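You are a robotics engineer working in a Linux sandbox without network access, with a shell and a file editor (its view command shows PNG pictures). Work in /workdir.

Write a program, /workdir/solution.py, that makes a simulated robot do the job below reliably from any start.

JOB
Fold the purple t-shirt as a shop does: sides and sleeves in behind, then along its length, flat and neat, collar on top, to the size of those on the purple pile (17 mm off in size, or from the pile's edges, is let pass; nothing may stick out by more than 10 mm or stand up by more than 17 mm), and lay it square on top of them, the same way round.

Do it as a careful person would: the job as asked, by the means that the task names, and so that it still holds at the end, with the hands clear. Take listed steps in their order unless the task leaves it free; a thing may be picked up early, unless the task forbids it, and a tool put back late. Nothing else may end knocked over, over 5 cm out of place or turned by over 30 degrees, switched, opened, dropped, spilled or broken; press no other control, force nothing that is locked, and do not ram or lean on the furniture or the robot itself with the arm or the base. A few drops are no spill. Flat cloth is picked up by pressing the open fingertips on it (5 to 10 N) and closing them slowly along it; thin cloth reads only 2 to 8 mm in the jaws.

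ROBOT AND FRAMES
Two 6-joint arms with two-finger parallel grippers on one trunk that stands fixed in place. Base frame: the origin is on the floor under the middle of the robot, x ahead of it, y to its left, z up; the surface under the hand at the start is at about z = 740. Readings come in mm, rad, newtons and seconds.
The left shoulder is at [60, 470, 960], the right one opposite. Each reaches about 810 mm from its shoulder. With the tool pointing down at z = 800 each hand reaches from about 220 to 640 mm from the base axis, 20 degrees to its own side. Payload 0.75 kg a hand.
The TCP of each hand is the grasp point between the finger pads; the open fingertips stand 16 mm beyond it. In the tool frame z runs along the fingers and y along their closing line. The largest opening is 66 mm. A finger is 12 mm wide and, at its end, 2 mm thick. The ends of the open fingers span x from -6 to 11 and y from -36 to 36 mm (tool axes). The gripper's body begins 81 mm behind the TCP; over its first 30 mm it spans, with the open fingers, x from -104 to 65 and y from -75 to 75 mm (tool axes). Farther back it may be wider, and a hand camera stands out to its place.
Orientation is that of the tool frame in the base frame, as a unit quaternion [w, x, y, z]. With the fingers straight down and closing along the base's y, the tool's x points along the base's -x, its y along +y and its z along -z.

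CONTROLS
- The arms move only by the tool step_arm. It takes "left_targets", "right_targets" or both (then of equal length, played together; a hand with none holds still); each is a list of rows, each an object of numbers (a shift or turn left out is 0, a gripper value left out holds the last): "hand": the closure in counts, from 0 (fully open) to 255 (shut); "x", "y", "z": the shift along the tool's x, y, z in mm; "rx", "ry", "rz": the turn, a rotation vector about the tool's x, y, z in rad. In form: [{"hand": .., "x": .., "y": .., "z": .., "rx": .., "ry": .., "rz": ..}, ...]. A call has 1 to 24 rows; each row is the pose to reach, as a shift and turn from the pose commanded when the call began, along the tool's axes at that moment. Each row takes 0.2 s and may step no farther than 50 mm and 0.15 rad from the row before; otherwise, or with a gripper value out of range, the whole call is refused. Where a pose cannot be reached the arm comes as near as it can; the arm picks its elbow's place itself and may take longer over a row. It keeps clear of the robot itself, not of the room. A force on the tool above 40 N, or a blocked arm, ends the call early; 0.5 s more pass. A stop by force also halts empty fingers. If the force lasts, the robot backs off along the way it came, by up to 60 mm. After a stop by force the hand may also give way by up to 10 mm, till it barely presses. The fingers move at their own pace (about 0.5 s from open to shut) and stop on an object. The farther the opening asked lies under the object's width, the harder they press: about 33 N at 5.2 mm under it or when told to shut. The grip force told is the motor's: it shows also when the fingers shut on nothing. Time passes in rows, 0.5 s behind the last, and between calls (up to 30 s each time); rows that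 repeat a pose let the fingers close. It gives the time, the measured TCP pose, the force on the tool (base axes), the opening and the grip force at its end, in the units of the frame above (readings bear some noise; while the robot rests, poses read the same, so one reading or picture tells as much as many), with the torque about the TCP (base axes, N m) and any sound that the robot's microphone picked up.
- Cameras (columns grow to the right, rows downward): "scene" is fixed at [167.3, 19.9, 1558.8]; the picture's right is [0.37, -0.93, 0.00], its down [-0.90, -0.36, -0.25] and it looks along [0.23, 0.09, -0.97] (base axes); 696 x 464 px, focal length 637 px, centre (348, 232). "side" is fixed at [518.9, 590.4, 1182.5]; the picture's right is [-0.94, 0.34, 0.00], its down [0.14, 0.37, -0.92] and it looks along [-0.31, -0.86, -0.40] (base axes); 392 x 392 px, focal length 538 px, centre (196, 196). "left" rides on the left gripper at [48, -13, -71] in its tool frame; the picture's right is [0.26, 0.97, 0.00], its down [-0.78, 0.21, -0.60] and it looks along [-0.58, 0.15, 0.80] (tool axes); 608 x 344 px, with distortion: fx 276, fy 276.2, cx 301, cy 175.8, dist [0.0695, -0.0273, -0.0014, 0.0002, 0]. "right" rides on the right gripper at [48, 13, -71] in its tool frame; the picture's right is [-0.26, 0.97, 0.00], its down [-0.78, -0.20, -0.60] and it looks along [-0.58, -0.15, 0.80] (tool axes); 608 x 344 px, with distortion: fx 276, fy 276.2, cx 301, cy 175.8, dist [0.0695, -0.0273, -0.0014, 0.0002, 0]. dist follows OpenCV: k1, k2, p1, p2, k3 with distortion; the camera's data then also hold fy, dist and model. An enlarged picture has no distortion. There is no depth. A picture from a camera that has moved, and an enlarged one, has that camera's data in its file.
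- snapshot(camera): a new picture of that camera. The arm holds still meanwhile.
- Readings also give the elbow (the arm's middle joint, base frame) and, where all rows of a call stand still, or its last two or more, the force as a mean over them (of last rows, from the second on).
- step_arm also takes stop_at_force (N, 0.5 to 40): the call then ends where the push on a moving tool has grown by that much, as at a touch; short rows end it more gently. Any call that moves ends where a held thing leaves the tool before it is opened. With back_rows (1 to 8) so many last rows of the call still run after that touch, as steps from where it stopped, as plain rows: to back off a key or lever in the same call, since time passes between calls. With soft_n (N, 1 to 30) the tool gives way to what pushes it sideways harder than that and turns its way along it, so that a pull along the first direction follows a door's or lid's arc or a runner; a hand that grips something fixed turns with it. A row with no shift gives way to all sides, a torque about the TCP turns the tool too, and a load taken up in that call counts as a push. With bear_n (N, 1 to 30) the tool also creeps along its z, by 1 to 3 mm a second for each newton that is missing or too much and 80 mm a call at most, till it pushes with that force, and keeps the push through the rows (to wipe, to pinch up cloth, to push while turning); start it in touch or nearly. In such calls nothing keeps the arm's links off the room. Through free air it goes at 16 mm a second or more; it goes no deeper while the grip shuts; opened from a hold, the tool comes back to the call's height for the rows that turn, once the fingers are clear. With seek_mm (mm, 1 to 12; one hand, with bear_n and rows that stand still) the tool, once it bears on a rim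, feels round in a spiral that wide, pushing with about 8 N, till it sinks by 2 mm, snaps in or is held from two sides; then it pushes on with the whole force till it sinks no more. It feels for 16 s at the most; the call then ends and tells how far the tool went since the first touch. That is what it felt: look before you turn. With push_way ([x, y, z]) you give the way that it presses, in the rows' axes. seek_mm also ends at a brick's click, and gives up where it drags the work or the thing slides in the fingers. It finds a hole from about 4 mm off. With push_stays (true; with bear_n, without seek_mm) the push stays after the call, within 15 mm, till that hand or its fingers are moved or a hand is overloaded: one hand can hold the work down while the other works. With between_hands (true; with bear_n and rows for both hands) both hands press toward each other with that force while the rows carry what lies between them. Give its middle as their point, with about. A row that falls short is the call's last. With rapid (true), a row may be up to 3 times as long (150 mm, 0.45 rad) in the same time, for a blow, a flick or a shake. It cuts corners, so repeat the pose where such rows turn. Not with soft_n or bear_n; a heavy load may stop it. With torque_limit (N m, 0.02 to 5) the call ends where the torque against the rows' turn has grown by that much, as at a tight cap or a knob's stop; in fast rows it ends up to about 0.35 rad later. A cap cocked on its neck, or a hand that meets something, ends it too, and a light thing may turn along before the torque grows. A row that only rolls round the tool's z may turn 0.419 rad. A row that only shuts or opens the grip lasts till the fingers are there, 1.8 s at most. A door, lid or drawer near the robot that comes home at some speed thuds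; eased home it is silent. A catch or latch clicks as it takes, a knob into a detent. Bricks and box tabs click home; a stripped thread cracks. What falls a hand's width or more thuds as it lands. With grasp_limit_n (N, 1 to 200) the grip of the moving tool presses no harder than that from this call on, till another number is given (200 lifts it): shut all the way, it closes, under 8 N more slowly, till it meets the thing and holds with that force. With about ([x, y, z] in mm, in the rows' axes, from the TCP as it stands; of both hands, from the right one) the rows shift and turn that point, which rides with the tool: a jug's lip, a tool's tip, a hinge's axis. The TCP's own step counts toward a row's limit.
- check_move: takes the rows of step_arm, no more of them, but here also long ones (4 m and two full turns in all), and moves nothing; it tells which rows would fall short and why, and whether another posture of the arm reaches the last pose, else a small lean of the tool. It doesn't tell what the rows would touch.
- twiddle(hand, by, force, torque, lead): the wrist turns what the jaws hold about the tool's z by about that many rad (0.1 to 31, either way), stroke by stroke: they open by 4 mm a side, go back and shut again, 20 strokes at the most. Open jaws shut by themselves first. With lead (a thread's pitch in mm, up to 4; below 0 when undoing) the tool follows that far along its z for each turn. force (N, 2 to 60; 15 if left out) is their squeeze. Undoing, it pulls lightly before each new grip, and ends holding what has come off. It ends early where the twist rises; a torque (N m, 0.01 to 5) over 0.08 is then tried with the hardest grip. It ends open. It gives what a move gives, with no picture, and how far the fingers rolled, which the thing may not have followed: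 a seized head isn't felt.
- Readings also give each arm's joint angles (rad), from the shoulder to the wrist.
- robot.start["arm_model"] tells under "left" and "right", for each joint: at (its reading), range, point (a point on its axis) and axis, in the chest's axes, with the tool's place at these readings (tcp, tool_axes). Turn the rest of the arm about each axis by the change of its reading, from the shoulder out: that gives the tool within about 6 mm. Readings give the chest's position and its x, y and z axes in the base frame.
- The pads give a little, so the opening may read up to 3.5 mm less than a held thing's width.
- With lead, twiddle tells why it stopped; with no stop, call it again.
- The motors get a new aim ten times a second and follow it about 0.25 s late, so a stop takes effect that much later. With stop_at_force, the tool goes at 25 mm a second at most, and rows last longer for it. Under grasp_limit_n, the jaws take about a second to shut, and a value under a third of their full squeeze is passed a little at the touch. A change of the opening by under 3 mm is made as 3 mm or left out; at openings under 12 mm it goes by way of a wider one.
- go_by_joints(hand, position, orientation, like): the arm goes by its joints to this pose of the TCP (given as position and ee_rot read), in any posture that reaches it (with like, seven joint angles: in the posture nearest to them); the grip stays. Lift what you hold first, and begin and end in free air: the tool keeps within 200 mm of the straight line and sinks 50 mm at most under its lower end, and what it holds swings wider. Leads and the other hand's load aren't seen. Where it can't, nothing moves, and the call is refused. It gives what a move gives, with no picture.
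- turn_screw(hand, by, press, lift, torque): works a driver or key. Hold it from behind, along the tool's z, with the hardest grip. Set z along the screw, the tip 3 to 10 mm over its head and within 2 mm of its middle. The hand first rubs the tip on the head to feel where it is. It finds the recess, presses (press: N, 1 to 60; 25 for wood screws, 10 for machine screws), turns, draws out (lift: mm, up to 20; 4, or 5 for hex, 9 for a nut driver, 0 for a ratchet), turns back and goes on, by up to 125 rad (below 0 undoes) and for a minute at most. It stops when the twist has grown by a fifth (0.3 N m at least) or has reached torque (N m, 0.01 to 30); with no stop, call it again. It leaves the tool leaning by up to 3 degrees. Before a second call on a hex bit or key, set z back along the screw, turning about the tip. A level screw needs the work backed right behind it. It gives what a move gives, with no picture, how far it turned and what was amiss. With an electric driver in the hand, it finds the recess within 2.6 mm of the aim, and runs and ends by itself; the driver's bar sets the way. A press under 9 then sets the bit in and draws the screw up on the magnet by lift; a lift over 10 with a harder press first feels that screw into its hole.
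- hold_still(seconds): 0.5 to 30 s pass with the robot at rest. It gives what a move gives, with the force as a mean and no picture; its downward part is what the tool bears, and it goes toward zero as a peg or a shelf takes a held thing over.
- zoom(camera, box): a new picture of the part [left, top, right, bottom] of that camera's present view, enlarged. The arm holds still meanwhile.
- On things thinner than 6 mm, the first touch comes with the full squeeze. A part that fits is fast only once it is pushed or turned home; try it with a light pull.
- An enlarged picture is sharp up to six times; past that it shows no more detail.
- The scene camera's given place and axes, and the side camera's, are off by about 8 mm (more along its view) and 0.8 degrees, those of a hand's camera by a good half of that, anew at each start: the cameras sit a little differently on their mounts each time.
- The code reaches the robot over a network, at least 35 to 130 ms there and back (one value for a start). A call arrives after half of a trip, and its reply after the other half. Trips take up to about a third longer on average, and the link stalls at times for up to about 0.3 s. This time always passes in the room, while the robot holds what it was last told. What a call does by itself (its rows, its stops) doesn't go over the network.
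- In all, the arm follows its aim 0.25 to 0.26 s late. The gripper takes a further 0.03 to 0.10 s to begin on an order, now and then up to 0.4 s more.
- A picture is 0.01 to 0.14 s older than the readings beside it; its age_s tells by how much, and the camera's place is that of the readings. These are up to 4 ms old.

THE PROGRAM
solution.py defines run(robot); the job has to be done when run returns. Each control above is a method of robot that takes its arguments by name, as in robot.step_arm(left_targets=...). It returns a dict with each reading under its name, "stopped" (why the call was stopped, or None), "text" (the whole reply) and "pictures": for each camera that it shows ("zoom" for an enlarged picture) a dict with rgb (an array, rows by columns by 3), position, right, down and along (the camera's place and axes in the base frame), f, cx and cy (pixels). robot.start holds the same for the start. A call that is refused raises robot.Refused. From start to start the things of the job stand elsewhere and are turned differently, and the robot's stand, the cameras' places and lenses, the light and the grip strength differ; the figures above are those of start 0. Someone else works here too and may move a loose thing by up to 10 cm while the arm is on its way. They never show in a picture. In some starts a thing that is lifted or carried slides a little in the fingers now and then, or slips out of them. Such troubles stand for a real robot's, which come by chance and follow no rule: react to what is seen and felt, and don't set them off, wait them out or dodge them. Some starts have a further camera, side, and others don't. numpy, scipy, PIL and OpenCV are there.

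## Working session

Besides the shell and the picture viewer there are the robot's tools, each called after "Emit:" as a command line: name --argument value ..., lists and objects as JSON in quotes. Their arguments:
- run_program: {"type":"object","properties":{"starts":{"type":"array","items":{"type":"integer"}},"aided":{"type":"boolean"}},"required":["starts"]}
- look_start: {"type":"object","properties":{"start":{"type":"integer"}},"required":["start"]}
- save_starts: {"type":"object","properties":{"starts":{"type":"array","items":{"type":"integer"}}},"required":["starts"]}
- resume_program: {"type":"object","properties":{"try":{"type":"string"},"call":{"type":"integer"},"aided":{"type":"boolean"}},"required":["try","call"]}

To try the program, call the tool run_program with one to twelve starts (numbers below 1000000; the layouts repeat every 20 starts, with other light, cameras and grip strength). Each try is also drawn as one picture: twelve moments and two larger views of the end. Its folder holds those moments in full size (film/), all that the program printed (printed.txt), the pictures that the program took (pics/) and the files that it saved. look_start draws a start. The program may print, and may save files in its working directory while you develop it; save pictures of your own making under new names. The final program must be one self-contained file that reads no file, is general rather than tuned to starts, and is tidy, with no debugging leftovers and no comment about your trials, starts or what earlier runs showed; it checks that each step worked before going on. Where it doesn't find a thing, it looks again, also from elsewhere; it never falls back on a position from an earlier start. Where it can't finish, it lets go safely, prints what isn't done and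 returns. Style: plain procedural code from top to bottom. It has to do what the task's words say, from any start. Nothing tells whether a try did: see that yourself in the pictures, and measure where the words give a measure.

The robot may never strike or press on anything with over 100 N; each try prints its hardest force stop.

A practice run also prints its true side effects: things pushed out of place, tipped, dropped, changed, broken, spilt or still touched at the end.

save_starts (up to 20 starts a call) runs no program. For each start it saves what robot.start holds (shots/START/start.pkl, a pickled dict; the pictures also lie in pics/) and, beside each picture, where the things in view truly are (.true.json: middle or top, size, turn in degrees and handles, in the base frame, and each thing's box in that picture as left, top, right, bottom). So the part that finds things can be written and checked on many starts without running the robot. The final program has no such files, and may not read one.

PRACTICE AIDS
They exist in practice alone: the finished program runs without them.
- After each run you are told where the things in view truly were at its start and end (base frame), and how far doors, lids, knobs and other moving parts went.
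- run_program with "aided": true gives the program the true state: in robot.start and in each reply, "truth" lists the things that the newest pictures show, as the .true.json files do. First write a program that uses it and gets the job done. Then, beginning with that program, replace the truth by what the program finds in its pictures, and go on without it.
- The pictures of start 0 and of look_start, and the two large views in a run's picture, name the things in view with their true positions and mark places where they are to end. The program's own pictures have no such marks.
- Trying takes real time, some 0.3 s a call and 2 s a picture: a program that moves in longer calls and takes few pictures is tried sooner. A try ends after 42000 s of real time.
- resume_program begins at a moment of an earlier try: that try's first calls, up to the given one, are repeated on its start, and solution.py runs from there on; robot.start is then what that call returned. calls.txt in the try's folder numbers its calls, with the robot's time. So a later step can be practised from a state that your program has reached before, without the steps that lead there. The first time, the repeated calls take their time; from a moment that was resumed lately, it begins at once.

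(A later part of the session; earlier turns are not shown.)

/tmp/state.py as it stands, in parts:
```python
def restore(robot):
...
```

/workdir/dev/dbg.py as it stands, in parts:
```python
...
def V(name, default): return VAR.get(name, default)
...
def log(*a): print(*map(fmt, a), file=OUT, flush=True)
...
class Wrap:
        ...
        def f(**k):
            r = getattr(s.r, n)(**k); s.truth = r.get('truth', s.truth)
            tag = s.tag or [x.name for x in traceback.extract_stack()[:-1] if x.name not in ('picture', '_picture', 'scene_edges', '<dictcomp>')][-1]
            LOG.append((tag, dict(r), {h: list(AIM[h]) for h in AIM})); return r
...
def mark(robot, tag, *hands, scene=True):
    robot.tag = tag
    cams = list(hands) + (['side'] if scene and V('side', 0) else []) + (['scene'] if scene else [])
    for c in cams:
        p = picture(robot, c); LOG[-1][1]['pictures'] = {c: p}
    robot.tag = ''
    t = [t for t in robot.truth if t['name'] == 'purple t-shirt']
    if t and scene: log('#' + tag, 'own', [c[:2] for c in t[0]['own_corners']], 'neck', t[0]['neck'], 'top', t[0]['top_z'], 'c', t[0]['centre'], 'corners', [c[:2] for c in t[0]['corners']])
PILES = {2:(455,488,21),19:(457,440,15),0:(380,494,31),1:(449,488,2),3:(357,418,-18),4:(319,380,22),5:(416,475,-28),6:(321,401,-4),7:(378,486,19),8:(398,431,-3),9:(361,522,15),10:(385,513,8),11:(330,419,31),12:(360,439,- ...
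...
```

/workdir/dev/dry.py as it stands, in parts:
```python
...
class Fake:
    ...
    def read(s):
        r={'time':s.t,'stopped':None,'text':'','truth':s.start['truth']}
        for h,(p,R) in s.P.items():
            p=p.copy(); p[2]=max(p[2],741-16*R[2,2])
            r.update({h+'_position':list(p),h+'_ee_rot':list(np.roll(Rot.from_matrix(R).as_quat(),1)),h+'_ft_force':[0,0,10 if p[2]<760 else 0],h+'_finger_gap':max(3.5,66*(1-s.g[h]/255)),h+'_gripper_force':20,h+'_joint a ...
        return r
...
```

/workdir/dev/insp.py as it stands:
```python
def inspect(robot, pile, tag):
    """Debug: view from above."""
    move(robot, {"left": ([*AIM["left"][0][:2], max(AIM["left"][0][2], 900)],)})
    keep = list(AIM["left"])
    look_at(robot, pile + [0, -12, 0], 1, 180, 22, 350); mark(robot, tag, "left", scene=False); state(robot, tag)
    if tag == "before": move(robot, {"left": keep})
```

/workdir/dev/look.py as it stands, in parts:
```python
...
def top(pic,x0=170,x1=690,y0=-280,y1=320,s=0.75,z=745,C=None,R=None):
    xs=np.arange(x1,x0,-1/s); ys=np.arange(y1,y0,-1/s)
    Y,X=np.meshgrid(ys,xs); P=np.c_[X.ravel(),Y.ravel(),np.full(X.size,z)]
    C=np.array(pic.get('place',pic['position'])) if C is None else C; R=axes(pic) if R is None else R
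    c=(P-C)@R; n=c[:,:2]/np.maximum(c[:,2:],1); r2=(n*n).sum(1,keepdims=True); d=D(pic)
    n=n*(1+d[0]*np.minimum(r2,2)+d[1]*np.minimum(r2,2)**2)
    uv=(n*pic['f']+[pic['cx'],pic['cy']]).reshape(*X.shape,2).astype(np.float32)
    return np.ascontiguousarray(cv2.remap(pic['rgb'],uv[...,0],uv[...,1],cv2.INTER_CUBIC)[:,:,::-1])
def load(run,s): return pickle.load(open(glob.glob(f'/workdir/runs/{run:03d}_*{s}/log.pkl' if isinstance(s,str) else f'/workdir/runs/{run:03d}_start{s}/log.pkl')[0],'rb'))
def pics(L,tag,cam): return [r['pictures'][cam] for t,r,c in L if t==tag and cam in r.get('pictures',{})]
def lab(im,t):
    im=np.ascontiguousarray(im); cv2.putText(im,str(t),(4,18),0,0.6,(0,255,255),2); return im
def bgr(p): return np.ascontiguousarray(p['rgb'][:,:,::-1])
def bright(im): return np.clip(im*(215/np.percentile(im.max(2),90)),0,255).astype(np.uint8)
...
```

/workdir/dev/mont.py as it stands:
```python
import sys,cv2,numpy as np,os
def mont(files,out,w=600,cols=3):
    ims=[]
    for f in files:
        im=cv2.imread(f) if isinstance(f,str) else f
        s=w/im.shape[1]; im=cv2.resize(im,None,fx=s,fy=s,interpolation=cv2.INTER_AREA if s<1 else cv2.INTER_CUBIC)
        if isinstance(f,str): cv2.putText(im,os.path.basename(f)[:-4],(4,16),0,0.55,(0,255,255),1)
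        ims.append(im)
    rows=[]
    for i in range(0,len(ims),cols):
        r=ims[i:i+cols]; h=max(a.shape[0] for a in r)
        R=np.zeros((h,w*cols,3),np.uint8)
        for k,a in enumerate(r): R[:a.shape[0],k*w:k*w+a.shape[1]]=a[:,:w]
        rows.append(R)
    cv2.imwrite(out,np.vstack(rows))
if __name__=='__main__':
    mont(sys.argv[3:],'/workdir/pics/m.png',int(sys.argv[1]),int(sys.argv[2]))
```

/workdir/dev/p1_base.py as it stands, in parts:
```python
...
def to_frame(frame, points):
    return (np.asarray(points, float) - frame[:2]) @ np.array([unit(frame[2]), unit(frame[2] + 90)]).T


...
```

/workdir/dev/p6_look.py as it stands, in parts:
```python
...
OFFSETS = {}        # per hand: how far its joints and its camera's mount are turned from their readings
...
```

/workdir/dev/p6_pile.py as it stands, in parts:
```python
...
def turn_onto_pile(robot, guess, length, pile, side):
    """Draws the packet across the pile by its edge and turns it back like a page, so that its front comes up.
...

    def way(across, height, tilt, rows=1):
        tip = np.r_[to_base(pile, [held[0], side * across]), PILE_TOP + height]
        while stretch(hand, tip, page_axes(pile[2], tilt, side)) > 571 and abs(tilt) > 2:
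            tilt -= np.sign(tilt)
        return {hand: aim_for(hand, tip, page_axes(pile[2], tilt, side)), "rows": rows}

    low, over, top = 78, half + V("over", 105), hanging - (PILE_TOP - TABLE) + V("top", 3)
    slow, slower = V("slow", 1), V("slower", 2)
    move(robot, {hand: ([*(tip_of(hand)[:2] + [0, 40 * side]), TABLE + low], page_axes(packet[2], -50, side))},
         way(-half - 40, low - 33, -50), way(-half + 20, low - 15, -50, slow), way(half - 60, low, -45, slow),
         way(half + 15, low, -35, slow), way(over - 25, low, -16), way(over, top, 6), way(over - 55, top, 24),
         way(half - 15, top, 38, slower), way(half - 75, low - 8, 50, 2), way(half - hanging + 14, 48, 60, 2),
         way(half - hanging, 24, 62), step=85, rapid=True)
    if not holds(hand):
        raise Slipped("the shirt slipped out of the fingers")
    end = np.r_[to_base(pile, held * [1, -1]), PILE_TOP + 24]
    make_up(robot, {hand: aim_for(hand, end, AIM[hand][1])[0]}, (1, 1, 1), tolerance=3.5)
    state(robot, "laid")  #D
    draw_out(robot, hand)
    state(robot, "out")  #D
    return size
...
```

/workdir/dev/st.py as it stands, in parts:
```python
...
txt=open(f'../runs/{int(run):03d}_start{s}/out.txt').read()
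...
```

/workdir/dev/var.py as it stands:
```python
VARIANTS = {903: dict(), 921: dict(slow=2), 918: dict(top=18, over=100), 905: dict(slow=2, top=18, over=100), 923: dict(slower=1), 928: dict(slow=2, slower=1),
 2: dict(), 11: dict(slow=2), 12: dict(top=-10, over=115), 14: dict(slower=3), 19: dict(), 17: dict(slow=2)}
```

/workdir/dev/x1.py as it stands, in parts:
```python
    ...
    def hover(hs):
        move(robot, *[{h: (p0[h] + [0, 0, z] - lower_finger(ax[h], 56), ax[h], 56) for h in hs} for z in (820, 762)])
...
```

View /workdir/pics/m.png

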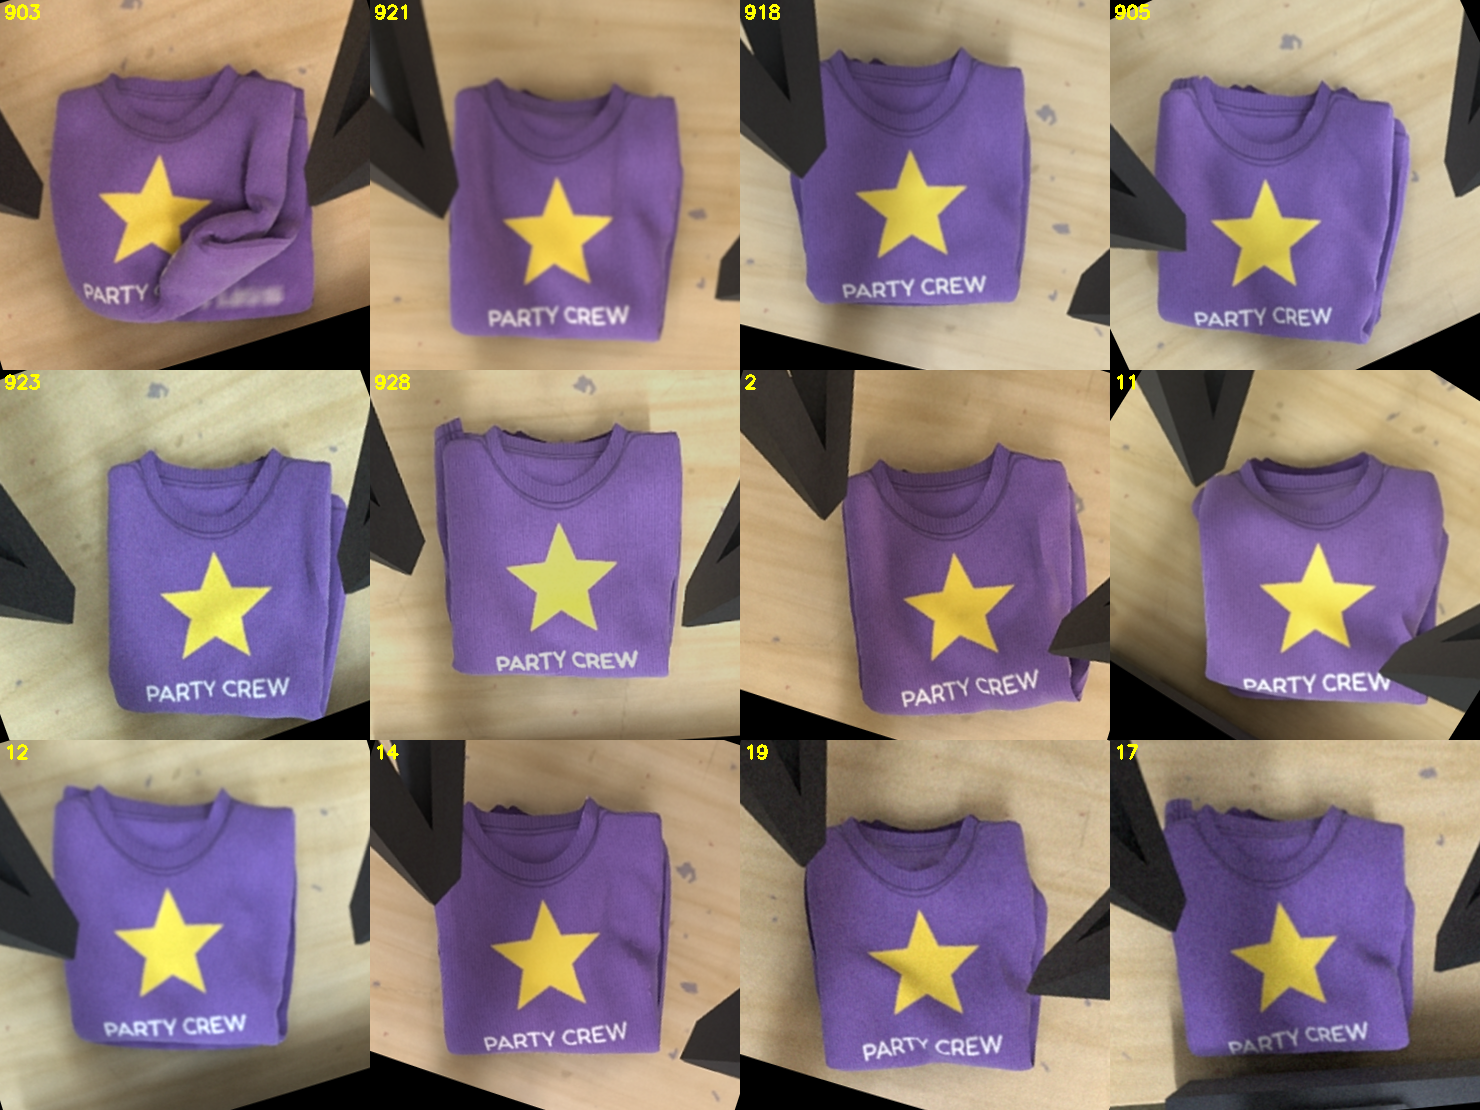

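```bash
cd /workdir/dev; for s in 903 2 11 921 12; do echo == $s; grep -E "^(pile|fit|packet|error|scoop|held|#under|#scooped|#laid)|turn_onto_pile(>draw|>make| )" ../runs/031_start$s/out.txt | cut -c1-190 | grep -v "^held.*\].*\].*\].*\]"; done; echo; grep -B9 "left the tool" ../runs/031_start928/out.txt | cut -c1-215; grep -B10 -m1 "put_down" ../runs/031_start14/out.txt | cut -c1-215
```

```text
== 903
fit [0.0, -0.6, 0.0, 0.4, -4.4, -2.2, -1.7, 0.1, -0.1, -0.0] 0.8
pile [364.3, 427.2, -17.0] [219.0, 176.3] 6.0
packet [398.4, 22.4, -1.1] [233.4, 181.2]
packet [396.5, 22.7, -1.3] [236.6, 181.2]
error [28.5, 10.3] [394.5, 141.9, 752.8] 0.0
scoop [1.6, 0.3] 756.7
#under own [[478.0, 12.0], [475.0, 56.0], [417.0, -3.0], [439.0, 25.0]] neck [500.0, 7.0, 742.0] top 785.0 c [386.0, 23.0, 752.0] corners [[292.0, 112.0], [289.0, -51.0], [493.0, -72.0], [48
held [12.3, 43.1] [236.6, 181.2] 7.1
#scooped own [[475.0, 8.0], [471.0, 57.0], [413.0, -8.0], [437.0, 22.0]] neck [495.0, 4.0, 742.0] top 798.0 c [384.0, 21.0, 756.0] corners [[294.0, 113.0], [286.0, -52.0], [489.0, -76.0], [4
  t=148.4 with_retries>turn_onto_pile | l [347.7, 388.9, 806.1] e=[0.7, -0.4, 1.4] F=[-4, 7, 4] g=7.1
#laid top [850.0] pile [351.0, 397.0, 771.0, -107.0]
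  t=149.7 turn_onto_pile>draw_out | l [347.7, 389.7, 807.5] e=[-0.0, -3.7, -5.3] F=[4, -6, -10] g=22.1
  t=152.1 turn_onto_pile>draw_out | l [310.8, 307.6, 867.1] e=[-0.0, 1.8, -5.7] F=[0, 2, -7] g=22.1
== 2
fit [0.0, -0.5, -0.0, -0.8, -4.1, -1.5, 1.2, 0.9, -0.2, -0.2] 1.1
pile [466.4, 495.5, 24.0] [220.5, 177.7] 6.0
packet [393.9, 0.2, -3.7] [225.4, 182.0]
packet [390.8, 0.7, -4.0] [230.1, 182.3]
error [24.7, 12.4] [394.5, 119.8, 751.6] 0.0
scoop [1.2, 1.5] 755.1
#under own [[484.0, -31.0], [471.0, 21.0], [415.0, -55.0], [407.0, 51.0]] neck [491.0, -7.0, 742.0] top 784.0 c [379.0, 3.0, 752.0] corners [[286.0, 96.0], [277.0, -80.0], [476.0, -96.0], [4
held [12.6, 42.2] [230.1, 182.3] 8.3
#scooped own [[482.0, -29.0], [468.0, 26.0], [414.0, -54.0], [407.0, 53.0]] neck [489.0, -5.0, 742.0] top 799.0 c [379.0, 4.0, 755.0] corners [[292.0, 98.0], [277.0, -78.0], [475.0, -94.0], 
  t=145.3 with_retries>turn_onto_pile | l [474.7, 452.5, 793.5] e=[-1.4, -3.3, -2.5] F=[-12, 5, 5] g=7.6
  t=146.1 turn_onto_pile>make_up | l [477.1, 453.0, 795.0] e=[-1.2, -4.8, -3.6] F=[-14, 5, 3] g=7.6
#laid top [857.0] pile [452.0, 496.0, 771.0, -70.0]
  t=147.2 turn_onto_pile>draw_out | l [473.6, 457.3, 794.0] e=[-3.3, -4.6, -12.5] F=[15, -6, -9] g=22.0
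  t=149.6 turn_onto_pile>draw_out | l [502.7, 371.5, 850.1] e=[-3.3, 0.1, -16.5] F=[3, -1, -7] g=21.6
== 11
fit [0.0, -1.0, -0.0, 0.4, -3.3, 0.4, -0.7, 1.1, -0.2, -0.1] 0.9
pile [328.6, 422.9, 33.0] [220.8, 176.7] 6.0
packet [389.8, 15.5, -1.1] [218.8, 183.1]
packet [384.4, 13.8, -0.3] [224.6, 182.5]
error [14.4, 10.1] [380.7, 132.9, 745.1] 0.0
scoop [1.4, 2.3] 750.5
#under own [[474.0, -4.0], [449.0, 27.0], [417.0, -34.0], [392.0, 53.0]] neck [480.0, 13.0, 742.0] top 787.0 c [371.0, 16.0, 752.0] corners [[466.0, 101.0], [281.0, 106.0], [286.0, -72.0], [
held [13.2, 44.0] [224.6, 182.5] 6.8
#scooped own [[473.0, -5.0], [452.0, 35.0], [415.0, -31.0], [390.0, 54.0]] neck [478.0, 15.0, 742.0] top 798.0 c [371.0, 19.0, 756.0] corners [[285.0, 111.0], [285.0, -68.0], [469.0, -76.0],
  t=142.0 with_retries>turn_onto_pile | l [356.8, 385.3, 794.5] e=[2.1, 0.7, -1.1] F=[-7, 7, 4] g=6.5
#laid top [859.0] pile [330.0, 419.0, 771.0, -59.0]
  t=143.2 turn_onto_pile>draw_out | l [353.0, 387.8, 795.8] e=[0.6, -0.4, -7.6] F=[10, -6, -9] g=21.8
  t=145.5 turn_onto_pile>draw_out | l [390.6, 304.5, 853.3] e=[-2.1, 2.3, -10.2] F=[1, -1, -8] g=21.8
== 921
fit [0.0, -0.9, 0.0, -0.9, -0.7, 0.5, 2.8, 0.3, -1.0, -0.1] 0.9
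pile [455.9, 488.3, 3.3] [224.2, 179.1] 6.0
packet [386.6, -12.3, 3.7] [227.8, 185.7]
packet [385.3, -12.7, 4.2] [230.6, 185.4]
error [2.2, 7.9] [371.2, 107.5, 740.9] 0.0
scoop [0.7, 3.2] 747.9
#under own [[476.0, -33.0], [456.0, 22.0], [411.0, -57.0], [385.0, 31.0]] neck [480.0, -6.0, 742.0] top 786.0 c [369.0, -11.0, 752.0] corners [[457.0, 89.0], [268.0, 72.0], [282.0, -108.0], 
held [13.4, 47.3] [230.6, 185.4] 6.7
#scooped own [[472.0, -35.0], [452.0, 17.0], [407.0, -58.0], [383.0, 30.0]] neck [477.0, -6.0, 742.0] top 798.0 c [368.0, -11.0, 755.0] corners [[451.0, 90.0], [269.0, 74.0], [279.0, -107.0]
  t=155.5 with_retries>turn_onto_pile | l [460.0, 443.3, 794.9] e=[-3.3, 1.0, -0.6] F=[-8, 4, 4] g=6.7
  t=156.3 turn_onto_pile>make_up | l [463.9, 441.2, 795.3] e=[-2.7, 0.1, -0.7] F=[-9, 5, 5] g=6.7
#laid top [833.0] pile [449.0, 489.0, 771.0, -88.0]
  t=157.5 turn_onto_pile>draw_out | l [464.3, 443.4, 795.8] e=[-2.8, -1.9, -8.2] F=[10, -6, -8] g=22.6
  t=159.9 turn_onto_pile>draw_out | l [452.2, 353.0, 853.6] e=[-3.7, 2.1, -10.4] F=[2, 0, -8] g=22.6
== 12
fit [-0.0, -1.3, -0.0, 0.9, 1.8, 0.0, 0.8, 0.7, -0.1, -0.1] 0.7
pile [357.2, 435.5, -17.1] [221.1, 177.4] 6.0
packet [380.8, 22.3, -0.6] [215.3, 188.7]
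packet [376.6, 22.3, -0.7] [223.2, 188.4]
error [-17.7, -2.4] [373.1, 144.6, 738.9] 0.0
scoop [-0.4, 3.4] 739.9
#under own [[460.0, 10.0], [459.0, 49.0], [412.0, -17.0], [388.0, 72.0]] neck [473.0, 15.0, 742.0] top 782.0 c [364.0, 25.0, 751.0] corners [[276.0, 116.0], [263.0, -56.0], [462.0, -75.0], [
held [15.6, 49.6] [223.2, 188.4] 7.3
#scooped own [[458.0, 8.0], [457.0, 53.0], [410.0, -16.0], [390.0, 74.0]] neck [470.0, 15.0, 742.0] top 795.0 c [364.0, 27.0, 755.0] corners [[453.0, 125.0], [275.0, 116.0], [261.0, -50.0], 
  t=151.0 with_retries>turn_onto_pile | l [365.6, 378.0, 807.1] e=[2.1, -0.1, 3.6] F=[-4, 6, 3] g=7.0
  t=151.9 turn_onto_pile>make_up | l [363.4, 377.5, 803.5] e=[2.2, -0.2, 3.9] F=[-2, 4, 4] g=7.0
#laid top [833.0] pile [360.0, 439.0, 771.0, -107.0]
  t=153.1 turn_onto_pile>draw_out | l [362.8, 379.5, 804.7] e=[0.2, -2.1, -2.9] F=[4, -5, -10] g=22.0
  t=155.7 turn_onto_pile>draw_out | l [315.8, 302.1, 864.2] e=[0.8, 2.8, -3.3] F=[1, 1, -8] g=22.0

shirt [245.1, -96.5, -0.9]
corner [0.8, -0.3]
  t=62.5 fold_side>pinch | l [585.7, 153.5, 772.9] e=[-0.8, -2.0, 4.9] F=[-7, 4, 4] g=65.9 | r [253.2, 62.7, 772.5] e=[0.9, -0.4, 4.5] F=[-5, -12, 3] g=65.9
corner [-5.6, 6.4]
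corner [-23.0, -0.4]
  t=63.8 fold_side>pinch | l [562.6, 157.1, 745.3] e=[-1.0, 2.1, -10.7] F=[20, -13, -6] g=25.9 | r [249.3, 67.6, 758.1] e=[2.6, -1.9, 2.1] F=[-7, -20, 4] g=34.9
  t=65.1 fold_side>pinch | l [570.9, 150.5, 744.8] e=[6.4, -2.5, 17.6] F=[-14, 9, 16] g=25.6 | r [249.7, 75.3, 742.2] e=[5.6, 3.9, 13.9] F=[-7, -20, 13] g=35.6
  t=66.9 fold_side>pinch | l [570.8, 144.6, 745.0] e=[7.8, -3.2, 17.7] F=[-10, 6, 14] g=1.4 | r [252.5, 74.9, 742.3] e=[4.6, 10.3, 14.0] F=[8, 20, 9] g=2.9
starts [257.0, 161.3, 750.0] [569.5, 263.1, 750.0]
  t=68.7 with_retries>fold_side | l [570.9, 197.2, 750.5] e=[1.4, -65.9, 0.5] F=[9, -5, -1] g=0.0 | r [257.4, 114.0, 751.7] e=[0.4, -47.3, 1.7] F=[2, 5, 0] g=2.9 STOP stopped in row 4 (left hand): the held thing lef
--
corner [4.1, -9.3]
  t=86.8 fold_side>pinch | l [594.2, 75.5, 771.1] e=[-1.8, -1.0, 3.1] F=[-14, 11, 4] g=65.9 | r [252.1, 56.2, 774.2] e=[-0.8, 1.6, 6.2] F=[-4, -10, 3] g=65.9
corner [-0.3, 4.7]
corner [-22.4, -3.4]
  t=88.1 fold_side>pinch | l [576.0, 76.7, 749.0] e=[2.3, 3.6, -7.0] F=[18, -15, -5] g=25.9 | r [253.3, 58.0, 759.9] e=[0.6, -1.3, 3.9] F=[-7, -19, 3] g=34.9
  t=89.3 fold_side>pinch | l [581.0, 67.7, 748.6] e=[9.6, -1.9, 24.1] F=[-11, 10, 15] g=25.9 | r [254.0, 63.2, 742.3] e=[2.0, 2.7, 13.7] F=[-6, -18, 13] g=35.3
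  t=90.1 fold_side>pinch | l [581.3, 67.3, 748.7] e=[9.9, -2.3, 20.0] F=[-11, 11, 14] g=25.9 | r [254.0, 63.4, 742.3] e=[2.0, 2.9, 13.7] F=[-5, -18, 12] g=35.3
  t=91.8 fold_side>pinch | l [577.2, 61.8, 748.6] e=[8.5, -2.9, 19.9] F=[-12, 10, 11] g=1.4 | r [255.3, 63.4, 742.1] e=[1.2, 10.3, 13.5] F=[7, 20, 8] g=2.9
starts [258.5, 160.1, 750.0] [569.9, 261.0, 750.0]
  t=94.3 with_retries>fold_side | l [570.6, 225.5, 749.3] e=[0.7, -35.5, -0.7] F=[9, -6, 0] g=0.0 | r [256.4, 142.9, 750.0] e=[-2.1, -17.2, -0.0] F=[-2, -1, -2] g=2.5 STOP stopped in row 9 (left hand): the held thin
corner [11.5, 2.8]
  t=61.7 fold_side>pinch | l [577.3, 153.0, 773.1] e=[1.0, -3.3, 5.1] F=[2, -2, 4] g=65.9 | r [256.0, 62.9, 770.6] e=[2.0, 0.1, 2.6] F=[-4, -10, 4] g=65.9
corner [-5.4, 1.2]
corner [-13.3, 1.1]
  t=63.0 fold_side>pinch | l [560.4, 160.3, 743.0] e=[-2.6, 2.9, -13.0] F=[21, -12, -6] g=25.6 | r [253.9, 65.7, 762.3] e=[5.3, 1.7, 6.3] F=[1, 4, 4] g=34.9
  t=64.2 fold_side>pinch | l [570.0, 153.2, 742.1] e=[4.3, -1.2, 14.8] F=[-10, 7, 14] g=25.6 | r [251.9, 66.9, 743.5] e=[8.6, 4.5, 15.0] F=[3, 6, 15] g=35.6
  t=65.9 fold_side>pinch | l [570.5, 146.0, 742.8] e=[6.2, -3.2, 15.5] F=[-14, 8, 14] g=1.8 | r [256.7, 65.5, 744.4] e=[9.5, 9.9, 15.9] F=[8, 19, 11] g=2.5
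starts [257.0, 157.6, 750.0] [576.3, 264.1, 750.0]
  t=67.8 with_retries>fold_side | l [576.5, 259.7, 752.4] e=[0.2, -4.4, 2.4] F=[-13, 7, 3] g=1.4 | r [260.5, 158.6, 753.6] e=[3.5, 1.0, 3.6] F=[0, -3, 4] g=2.2
  t=68.6 fold_side>make_up | l [574.8, 264.3, 747.8] e=[-1.3, -4.3, -2.2] F=[9, -6, 0] g=0.0 | r [259.7, 157.0, 749.4] e=[6.2, 0.3, -0.6] F=[5, 12, 2] g=2.2
  t=69.7 with_retries>put_down | l [574.9, 269.2, 750.2] e=[-1.2, 0.6, -9.8] F=[13, -7, -5] g=29.9 | r [257.5, 158.4, 754.8] e=[4.0, 1.8, -5.2] F=[8, 20, -3] g=29.9
```

```bash
cd /workdir/dev; cat > lt.py <<'E'
from look import *
import re
for d in sorted(sum([glob.glob(f'../runs/{int(r):03d}_start*') for r in sys.argv[1:]],[])):
    T=open(d+'/out.txt').read().split('\n'); g=lambda k:[[float(x) for x in re.findall(r'-?\d+\.?\d*|nan',l)] for l in T if l.startswith(k)]
    if not g('error'): continue
    L=pickle.load(open(d+'/log.pkl','rb')); tops=[]; on=False
    for i,(t,r,c) in enumerate(L):
        on|=t=='scooped'
        if on and t=='move' and len(tops)<4: tops+=[int(x['top_z']) for x in r.get('truth',[]) if x['name']=='purple t-shirt']
    print(d[8:],'err',g('error')[-1][:2],'j5..7',g('fit')[0][4:7],'held',g('held')[-1],'tops',tops)
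E
python3 lt.py 27 28 31; python3 - <<'E'
from look import *
ims=[]
for s in (903,928,12):
    L=load(31,s)
    for tag in ('side','packet','scooped'):
        P=pics(L,tag,'scene'); ims.append(lab(bright(top(P[-1],220,560,-170,200,1.1,750)),f'{s} {tag}'))
    P=[r['pictures']['left'] for t,r,c in L if t=='pinch' and 'left' in r.get('pictures',{})]; ims.append(lab(cv2.resize(bright(bgr(P[1])),(407,374)),'pinch2'))
mont(ims,'../pics/m.png',400,4)
E
```

```text
027_start0 err [-22.0, 3.5] j5..7 [1.1, 1.3, 0.1] held [6.5, 37.8, 217.5, 180.9, 7.8] tops [843, 842, 834, 827]
027_start1 err [-2.3, 7.7] j5..7 [-0.9, 0.0, 2.6] held [8.6, 37.5, 228.7, 183.9, 8.1] tops [830, 827, 821, 819]
027_start10 err [16.3, 10.7] j5..7 [-3.9, -0.7, 5.3] held [6.4, 36.9, 229.8, 185.3, 8.7] tops [848, 845, 842, 841]
027_start16 err [-2.9, 1.6] j5..7 [0.7, -1.3, -1.4] held [8.4, 39.0, 222.7, 183.1, 7.5] tops [836, 836, 827, 822]
027_start18 err [-21.7, -8.3] j5..7 [3.3, 1.6, 0.9] held [4.3, 40.1, 223.9, 187.6, 7.0] tops [838, 831, 826, 826]
027_start3 err [25.7, 9.7] j5..7 [-4.4, -2.1, -2.4] held [3.1, 39.8, 230.8, 186.6, 8.3] tops [843, 841, 829, 824]
027_start4 err [-28.8, -16.4] j5..7 [4.7, -0.1, -0.9] held [5.7, 39.9, 216.8, 186.8, 7.1] tops [843, 843, 834, 831]
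027_start5 err [-5.3, 1.1] j5..7 [0.3, 0.7, -2.4] held [6.6, 39.6, 228.0, 189.6, 7.2] tops [855, 852, 848, 838]
027_start6 err [-12.6, -0.2] j5..7 [0.7, 0.4, 0.4] held [6.9, 36.6, 223.0, 180.3, 8.1] tops [838, 831, 827, 818]
027_start7 err [-1.3, 5.9] j5..7 [-2.2, -0.6, 0.1] held [9.1, 38.3, 227.1, 182.3, 7.3] tops [843, 843, 831, 822]
027_start9 err [-1.9, 5.7] j5..7 [-1.5, 0.6, 2.4] held [11.3, 41.0, 226.1, 184.7, 8.3] tops [839, 835, 829, 823]
028_start0 err [-16.2, 1.8] j5..7 [1.0, 1.6, 0.2] held [13.9, 46.8, 220.5, 185.2, 7.1] tops [841, 841, 832, 823]
028_start10 err [15.0, 9.8] j5..7 [-4.0, -1.2, 5.3] held [13.2, 42.0, 231.6, 185.7, 8.2] tops [854, 853, 853, 816]
028_start13 err [-14.9, -3.7] j5..7 [1.9, -0.2, 5.1] held [9.9, 46.3, 222.5, 184.1, 7.6] tops [839, 830, 821, 821]
028_start15 err [2.3, 14.7] j5..7 [-2.2, 1.6, 1.0] held [12.0, 45.6, 229.4, 184.9, 8.8] tops [841, 831, 820, 820]
028_start17 err [-10.3, 2.2] j5..7 [0.8, 0.5, 0.9] held [12.9, 45.7, 223.5, 184.0, 6.8] tops [851, 850, 837, 824]
028_start19 err [8.9, -0.3] j5..7 [-1.2, -1.5, -1.6] held [11.0, 36.9, 226.0, 185.4, 8.0] tops [855, 855, 836, 819]
028_start5 err [-5.0, 4.2] j5..7 [0.0, 0.5, -2.3] held [11.9, 49.0, 227.2, 185.0, 6.7] tops [830, 825, 824, 817]
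028_start8 err [-12.2, 3.3] j5..7 [0.5, 3.1, 1.3] held [15.9, 52.1, 236.3, 196.7, 7.4] tops [841, 830, 820, 814]
031_start11 err [14.4, 10.1] j5..7 [-3.3, 0.4, -0.7] held [13.2, 44.0, 224.6, 182.5, 6.8] tops [859, 860, 828, 828]
031_start12 err [-17.7, -2.4] j5..7 [1.8, 0.0, 0.8] held [15.6, 49.6, 223.2, 188.4, 7.3] tops [835, 833, 831, 821]
031_start14 err [-11.7, -2.7] j5..7 [1.8, 0.8, 2.3] held [11.8, 44.7, 226.6, 183.9, 7.6] tops [840, 831, 816, 816]
031_start17 err [-10.5, -0.2] j5..7 [0.7, 0.4, 0.9] held [9.7, 46.2, 220.7, 185.9, 6.5] tops [848, 841, 822, 822]
031_start19 err [9.0, -1.3] j5..7 [-1.3, -1.8, -2.0] held [9.0, 42.9, 232.4, 181.4, 8.0] tops [838, 829, 826, 826]
031_start2 err [24.7, 12.4] j5..7 [-4.1, -1.5, 1.2] held [12.6, 42.2, 230.1, 182.3, 8.3] tops [856, 857, 855, 832]
031_start903 err [28.5, 10.3] j5..7 [-4.4, -2.2, -1.7] held [12.3, 43.1, 236.6, 181.2, 7.1] tops [850, 849, 850, 850]
031_start905 err [-3.9, 2.2] j5..7 [-0.0, 0.6, -3.1] held [12.3, 47.1, 230.0, 190.0, 7.0] tops [832, 829, 822, 817]
031_start918 err [-21.9, -4.0] j5..7 [3.1, 0.5, 0.4] held [15.0, 42.4, 224.8, 182.0, 7.0] tops [841, 834, 816, 816]
031_start921 err [2.2, 7.9] j5..7 [-0.7, 0.5, 2.8] held [13.4, 47.3, 230.6, 185.4, 6.7] tops [834, 833, 821, 816]
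031_start923 err [27.1, 9.0] j5..7 [-4.3, -2.1, -1.7] held [13.3, 44.0, 235.1, 184.8, 7.2] tops [850, 840, 829, 818]
031_start928 err [-6.2, 3.7] j5..7 [0.0, 1.3, 1.1] held [14.3, 48.7, 227.0, 186.7, 6.8] tops [838, 832, 829, 820]
```

View /workdir/pics/m.png

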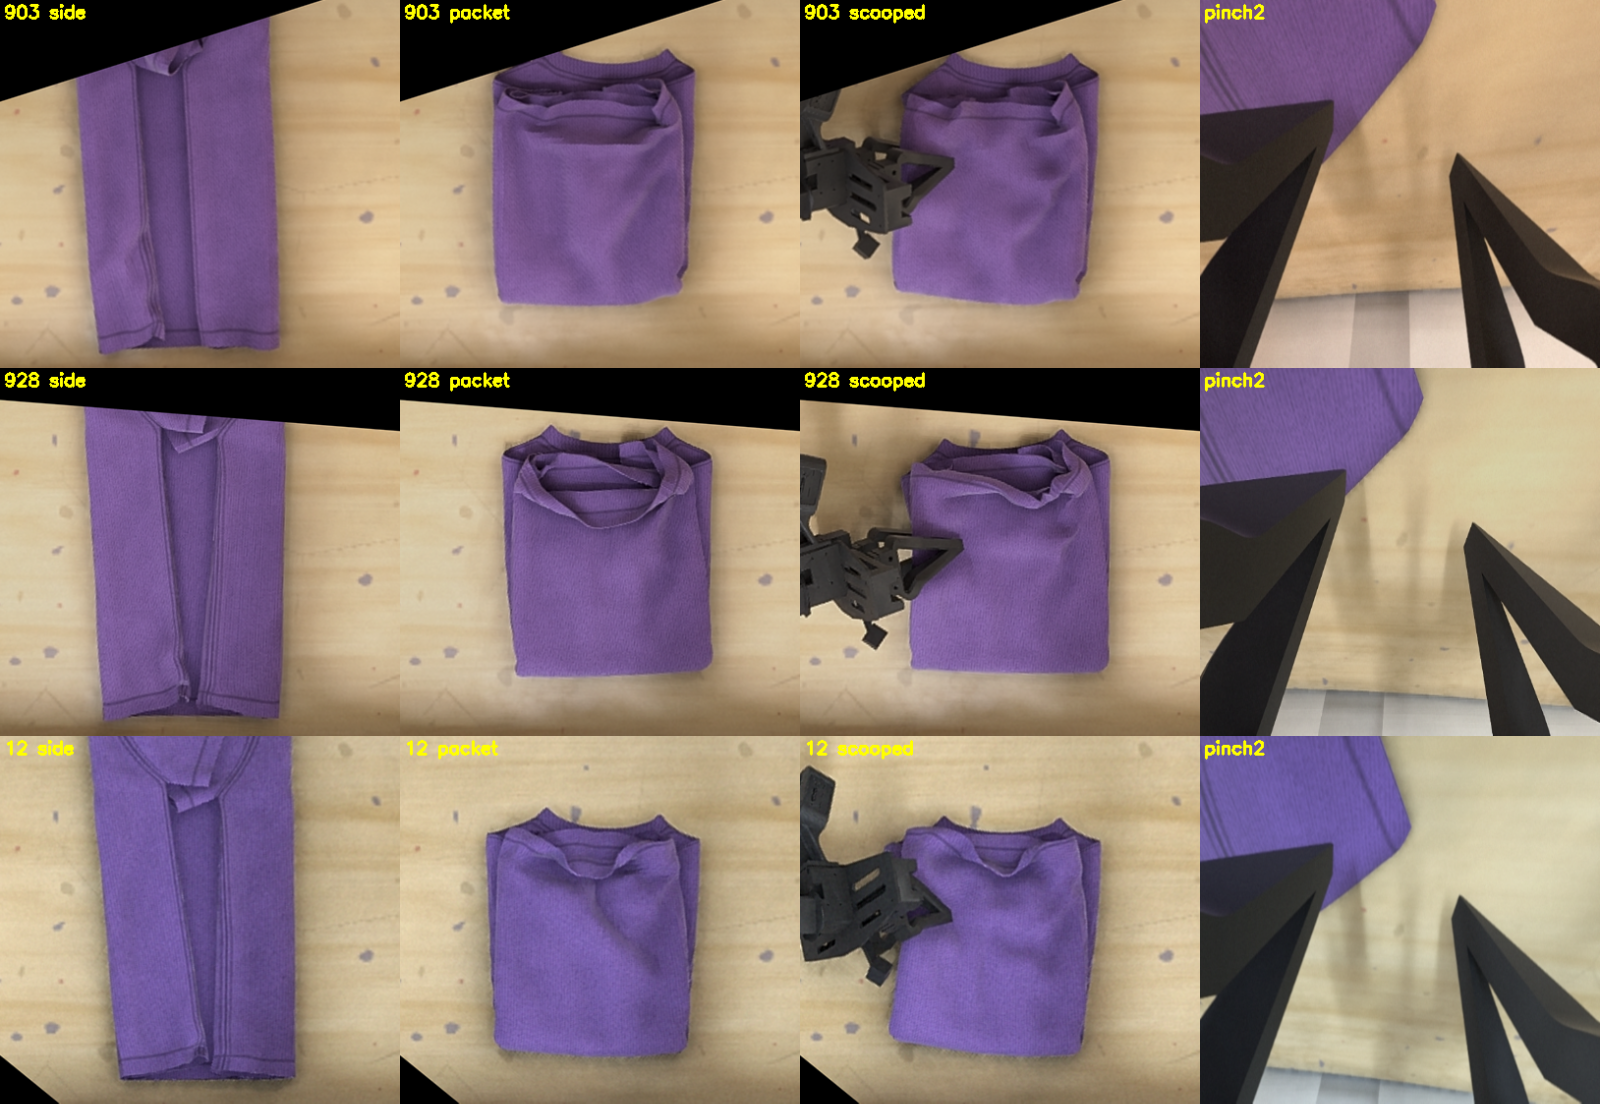

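```bash
cd /workdir/dev
cat mkr.sh st.py r2.py; grep -n "" ../runs/031_start903/calls.txt | sed -n '108,126p' | cut -c1-150
```

```text
#!/bin/bash
# mkr.sh RUN START CALL runfile
cd /workdir/dev
python3 st.py $1 $2 $3 > /tmp/state.py
cat p[1-6]_*.py /tmp/state.py insp.py $4 keys.py var.py dbg.py > ../solution.py; python3 -m py_compile ../solution.py; date
# state literal for a resume: st.py RUN START CALL
from look import *
import sys,re
run,s,call=sys.argv[1],sys.argv[2],int(sys.argv[3])
L=load(int(run),int(s)); p=[r['pictures']['scene'] for t,r,c in L if 'scene' in r.get('pictures',{}) and 'place' in r['pictures']['scene']][-1]
txt=open(f'../runs/{int(run):03d}_start{s}/out.txt').read()
print('def restore(robot):')
print(f"    VAR['start'] = {s}; VAR['side'] = {int(s)%20 in (0,1,6,7,16)}; VAR.update(VARIANTS.get('r', {{}}))")
print(f"    SCENE.update(place=np.array({p['place'].tolist()}), axes=np.array({p['axes'].tolist()}))")
for h in ('left','right'):
    print(f"    MOUNT['{h}'] = np.array({re.search('mount '+h+r' (\[.*?\])',txt)[1]})")
    a=L[call][2][h]; print(f"    AIM['{h}'] = [np.array({a[0].tolist()}), np.array({a[1].tolist()}), {a[2]}]")
print("    NOW.update(robot.start)")
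print("    MODEL.update(%r)"%pickle.load(open(f'/workdir/shots/{int(s)%20}/start.pkl','rb'))['arm_model'])
m=re.search(r'^packet (\[.*?\]) (\S+) (\S+) (\S+) (\[.*?\])',txt,re.M)
if m: print(f"    return np.r_[to_base(np.array({m[1]}), [{m[2]} + {m[4]} / 2, 0]), {m[1]}[2]], np.array([{m[4]}, np.mean({m[5]})])")
def profile(robot, packet, tag):
    axes = page_axes(packet[2] - 35, -58, 1)
    move(robot, {"left": ([*to_base(packet, [-20, 230]), 860], axes, 66)}, {"left": ([*to_base(packet, [-20, 230]), 790],)})
    mark(robot, tag, "left")
    withdraw(robot, ["left"])
    p = picture(robot, "side"); u, v = project(p, [*packet[:2], 755], p["place"], p["axes"])[0]
    robot.tag = tag; robot.zoom(camera="side", box=[int(max(0, u - 110)), int(max(0, v - 60)), int(min(392, u + 110)), int(min(392, v + 60))]); robot.tag = ""

def press(robot, packet, x, ys, newtons=8, opening=32):
    for y in ys:
        hand = HANDS[y < -30]
        spot = to_base(packet, [x, y])
        axes = leaning(hand, [*spot, TABLE], 90 + packet[2], bearing(spot - SHOULDER[hand][:2]))
        if np.linalg.norm(AIM[hand][0][:2] - spot) > 120: 
            withdraw(robot, [h for h in HANDS if h != hand and AIM[h][0][2] < 900]) if any(h != hand and AIM[h][0][2] < 900 for h in HANDS) else None
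            move(robot, {hand: ([*spot, 830], axes, opening)})
        move(robot, {hand: ([*spot, 790], axes, opening)}, {hand: ([*spot, TABLE + 6 - newtons * give(hand, spot)],), "rows": 3}, {"rows": 1})
        move(robot, {hand: ([*spot, 795],), "rows": 2})
        log("pressed", x, y, top_z(robot))
    withdraw(robot)

def run(robot):
    packet, made = restore(robot)
    profile(robot, packet, "p0")
    press(robot, packet, 9 - made[0] / 2, (68, 23, -23, -68))
    profile(robot, packet, "p1")
    press(robot, packet, made[0] / 2 - 40, (58, -58))
    profile(robot, packet, "p2")
    pile, size, side = find_pile(robot)
108:108 130.1 s snapshot
109:109 133.7 s step_arm
110:110 135.1 s step_arm
111:111 139.3 s step_arm
112:112 139.4 s snapshot
113:113 141.2 s step_arm
114:114 144.0 s step_arm
115:115 144.1 s snapshot
116:116 148.4 s step_arm
117:117 149.7 s step_arm
118:118 152.1 s step_arm
119:119 152.8 s step_arm
120:120 155.4 s step_arm
121:121 155.5 s snapshot
122:122 155.6 s snapshot
123:123 158.2 s step_arm
124:124 161.2 s step_arm
125:125 164.0 s step_arm
126:126 164.8 s step_arm
```

```bash
cd /workdir/dev; python3 - <<'E'
def sub(f,a,b):
    s=open(f).read(); assert s.count(a)==1,(f,a,s.count(a)); open(f,'w').write(s.replace(a,b))
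sub('p6_pile.py','''way(over, top, 6), way(over - 55, top, 24),
         way(half - 15, top, 38, slower), way(half - 75, low - 8, 50, 2), way(half - hanging + 14, 48, 60, 2),
''','''way(over, top, tilts[0]), way(over - 55, top, tilts[1]),
         way(half - 15, top, tilts[2], slower), way(half - 75, low - 8, tilts[3], 2), way(half - hanging + 14, 48, tilts[4], 2),
''')
sub('p6_pile.py','''V("slower", 2)
''','''V("slower", 2)
    tilts = V("tilts", (6, 24, 38, 50, 60))
''')
s=open('st.py').read()
s=s[:s.index("m=re.search(r'^packet")]+'''g=lambda k:[[float(x) for x in re.findall(r'-?\\d+\\.?\\d*|nan',l)] for l in txt.split('\\n') if l.startswith(k)]
print(f"    OFFSETS['left'] = np.radians({g('fit')[-1][:10]})")
print(f"    return np.array({g('pile')[-1][:3]}), np.array({g('packet')[-1][:3]}), np.array({g('packet')[-1][3:5]}), np.array({g('held')[-1][:2]})")
'''
open('st.py','w').write(s)
open('r3.py','w').write('''
def run(robot):
    global take_packet, state
    pile, packet, size, held = restore(robot)
    take_packet = lambda *a: (packet, size, held)
    plain = state
    def state(robot, tag):
        plain(robot, tag)
        if tag in ("laid", "out"): mark(robot, tag, "left", scene=True)
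    turn_onto_pile(robot, packet, size[0], pile, 1)
    inspect(robot, pile, "after")
''')
open('var.py','w').write('''VARIANTS = {'r': dict(tilts=(8, 32, 62, 66, 64))}
''')
E
./mkr.sh 31 903 114 r3.py; cat /tmp/state.py | cut -c1-200
```

```text
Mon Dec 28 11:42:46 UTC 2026
def restore(robot):
    VAR['start'] = 903; VAR['side'] = False; VAR.update(VARIANTS.get('r', {}))
    SCENE.update(place=np.array([554.5902117145869, 49.87064300943611, 1523.4523520378045]), axes=np.array([[-0.30083383510388045, 0.878702714285352, -0.3706488143300141], [0.9536740795603466, 0.27807
    MOUNT['left'] = np.array([45.6, -10.8, -71.1])
    AIM['left'] = [np.array([437.9152389800664, 71.86907531913079, 777.3784006066554]), np.array([[-0.9880019158978554, 0.012476476076225564, 0.15393684330557936], [-0.12403476579219835, 0.52977237012
    MOUNT['right'] = np.array([37.9, 13.4, -64.8])
    AIM['right'] = [np.array([280.0, -310.0, 950.0]), np.array([[-1.0, 2.7774689295640385e-16, -1.2517558084488791e-17], [2.5524646875768454e-16, 1.0000000000000002, -2.492068148271685e-18], [4.836497
    NOW.update(robot.start)
    MODEL.update({'left': {'at': [0.88628, 0.17837, 0.0, 1.35734, 0.0, 1.62141, 0.88226], 'range': [[-3.05433, 3.05433], [-1.81514, 1.22173], [0.0, 0.0], [0.03491, 3.10669], [-3.05433, 3.05433], [-1.8
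    OFFSETS['left'] = np.radians([0.0, -0.6, 0.0, 0.4, -4.4, -2.2, -1.7, 0.1, -0.1, -0.0])
    return np.array([364.3, 427.2, -17.0]), np.array([396.5, 22.7, -1.3]), np.array([236.6, 181.2]), np.array([12.3, 43.1])
```

Emit:
resume_program --try "031_start903" --call 114 --aided true

```text
start 903: the program ran to its end; ended at 157 s after 12 calls; force stops 0; side effects: none; picture: runs/032_start903/film.png
truly, at the start (base frame, mm): purple t-shirt middle [431.0, 20.0, 742.0], its own corners (two of the hem, then the upper outer ends) [[200.0, -147.0, 742.0], [200.0, 186.0, 742.0], [546.0, 272.0, 743.0], [546.0, -232.0, 743.0]], the middle of its top edge [634.0, 20.0, 742.0], 100% lying open; folded purple t-shirt middle [357.0, 418.0, 771.0], turned -108.0 degrees; folded purple t-shirt middle [363.0, 409.0, 750.0], turned -111.0 degrees
truly, at the end (base frame, mm): purple t-shirt middle [348.0, 428.0, 794.0], its own corners (two of the hem, then the upper outer ends) [[476.0, 459.0, 790.0], [409.0, 344.0, 789.0], [388.0, 437.0, 786.0], [403.0, 418.0, 786.0]], the middle of its top edge [452.0, 395.0, 783.0], 30% lying open; folded purple t-shirt middle [356.0, 416.0, 771.0], turned -108.0 degrees; folded purple t-shirt middle [363.0, 409.0, 750.0], turned -111.0 degrees; confetti tube middle [570.0, -474.0, 845.0], turned -95.0 degrees; bubble tub middle [568.0, -467.0, 1172.0], turned -89.0 degrees; confetti tube middle [575.0, -557.0, 845.0], turned -88.0 degrees
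```

```bash
cd /workdir/dev; grep "^#" ../runs/032_start903/out.txt | cut -c1-120; cat > vl.py <<'E'
# vl.py RUN:START ... : laid / out / after
from look import *
exec(open('p1_base.py').read())
exec(open('dbg.py').read().split('def top_z')[0].split('PILES')[-1].join(['PILES','']))
ims=[]
for a in sys.argv[1:]:
    run,s=map(int,a.split(':')); L=load(run,s); c=np.array(PILES[s%20],float)
    t=[t for x in L[::-1] for t in x[1].get('truth',[]) if t['name']=='purple t-shirt'][0]; I=lambda a:np.round(to_frame(c,np.array(a)[...,:2])).astype(int).tolist()
    print(a,'own',I(t['own_corners']),'neck',I(t['neck']),'top',t['top_z'],'c',I(t['centre']),'corners',I(t['corners']))
    for tag in ('laid','out'):
        for p in pics(L,tag,'left')[:1]: ims.append(lab(cv2.resize(bright(bgr(p)),(530,300)),a+tag))
    im=bright(top(pics(L,'after','left')[-1],c[0]-190,c[0]+190,c[1]-190,c[1]+190,1.2,797))
    M=cv2.getRotationMatrix2D((228,228),-c[2],1); ims.append(cv2.resize(cv2.warpAffine(im,M,(456,456))[43:413,43:413],(300,300)))
n=len(ims)//len(sys.argv[1:])
cv2.imwrite('../pics/m.png',np.vstack([np.hstack(ims[i:i+n]) for i in range(0,len(ims),n)]))
E
python3 vl.py 32:903; python3 - <<'E'
import cv2,glob,numpy as np
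F=sorted(glob.glob('/workdir/runs/032_start903/film/*')); print([f.split('/')[-1] for f in F], cv2.imread(F[0]).shape)
E
```

```text
#laid top [851.0] pile [356.0, 416.0, 771.0, -108.0]
#laid own [[476.0, 458.0], [408.0, 345.0], [388.0, 437.0], [403.0, 418.0]] neck [451.0, 395.0, 784.0] top 851.0 c [353.0
#out top [828.0] pile [356.0, 416.0, 771.0, -108.0]
#out own [[476.0, 459.0], [409.0, 344.0], [388.0, 437.0], [403.0, 418.0]] neck [452.0, 395.0, 783.0] top 828.0 c [348.0,
#after top [828.0] pile [356.0, 416.0, 771.0, -108.0]
32:903 own [[101, 76], [72, -54], [24, 28], [44, 14]] neck [97, 7] top 828.0 c [-12, 7] corners [[-94, 98], [-112, -69], [77, -99], [98, 106]]
['00_0s.png', '01_12s.png', '02_30s.png', '03_43s.png', '04_60s.png', '05_72s.png', '06_87s.png', '07_99s.png', '08_117s.png', '09_134s.png', '10_150s.png', '11_157s.png'] (400, 640, 3)
```

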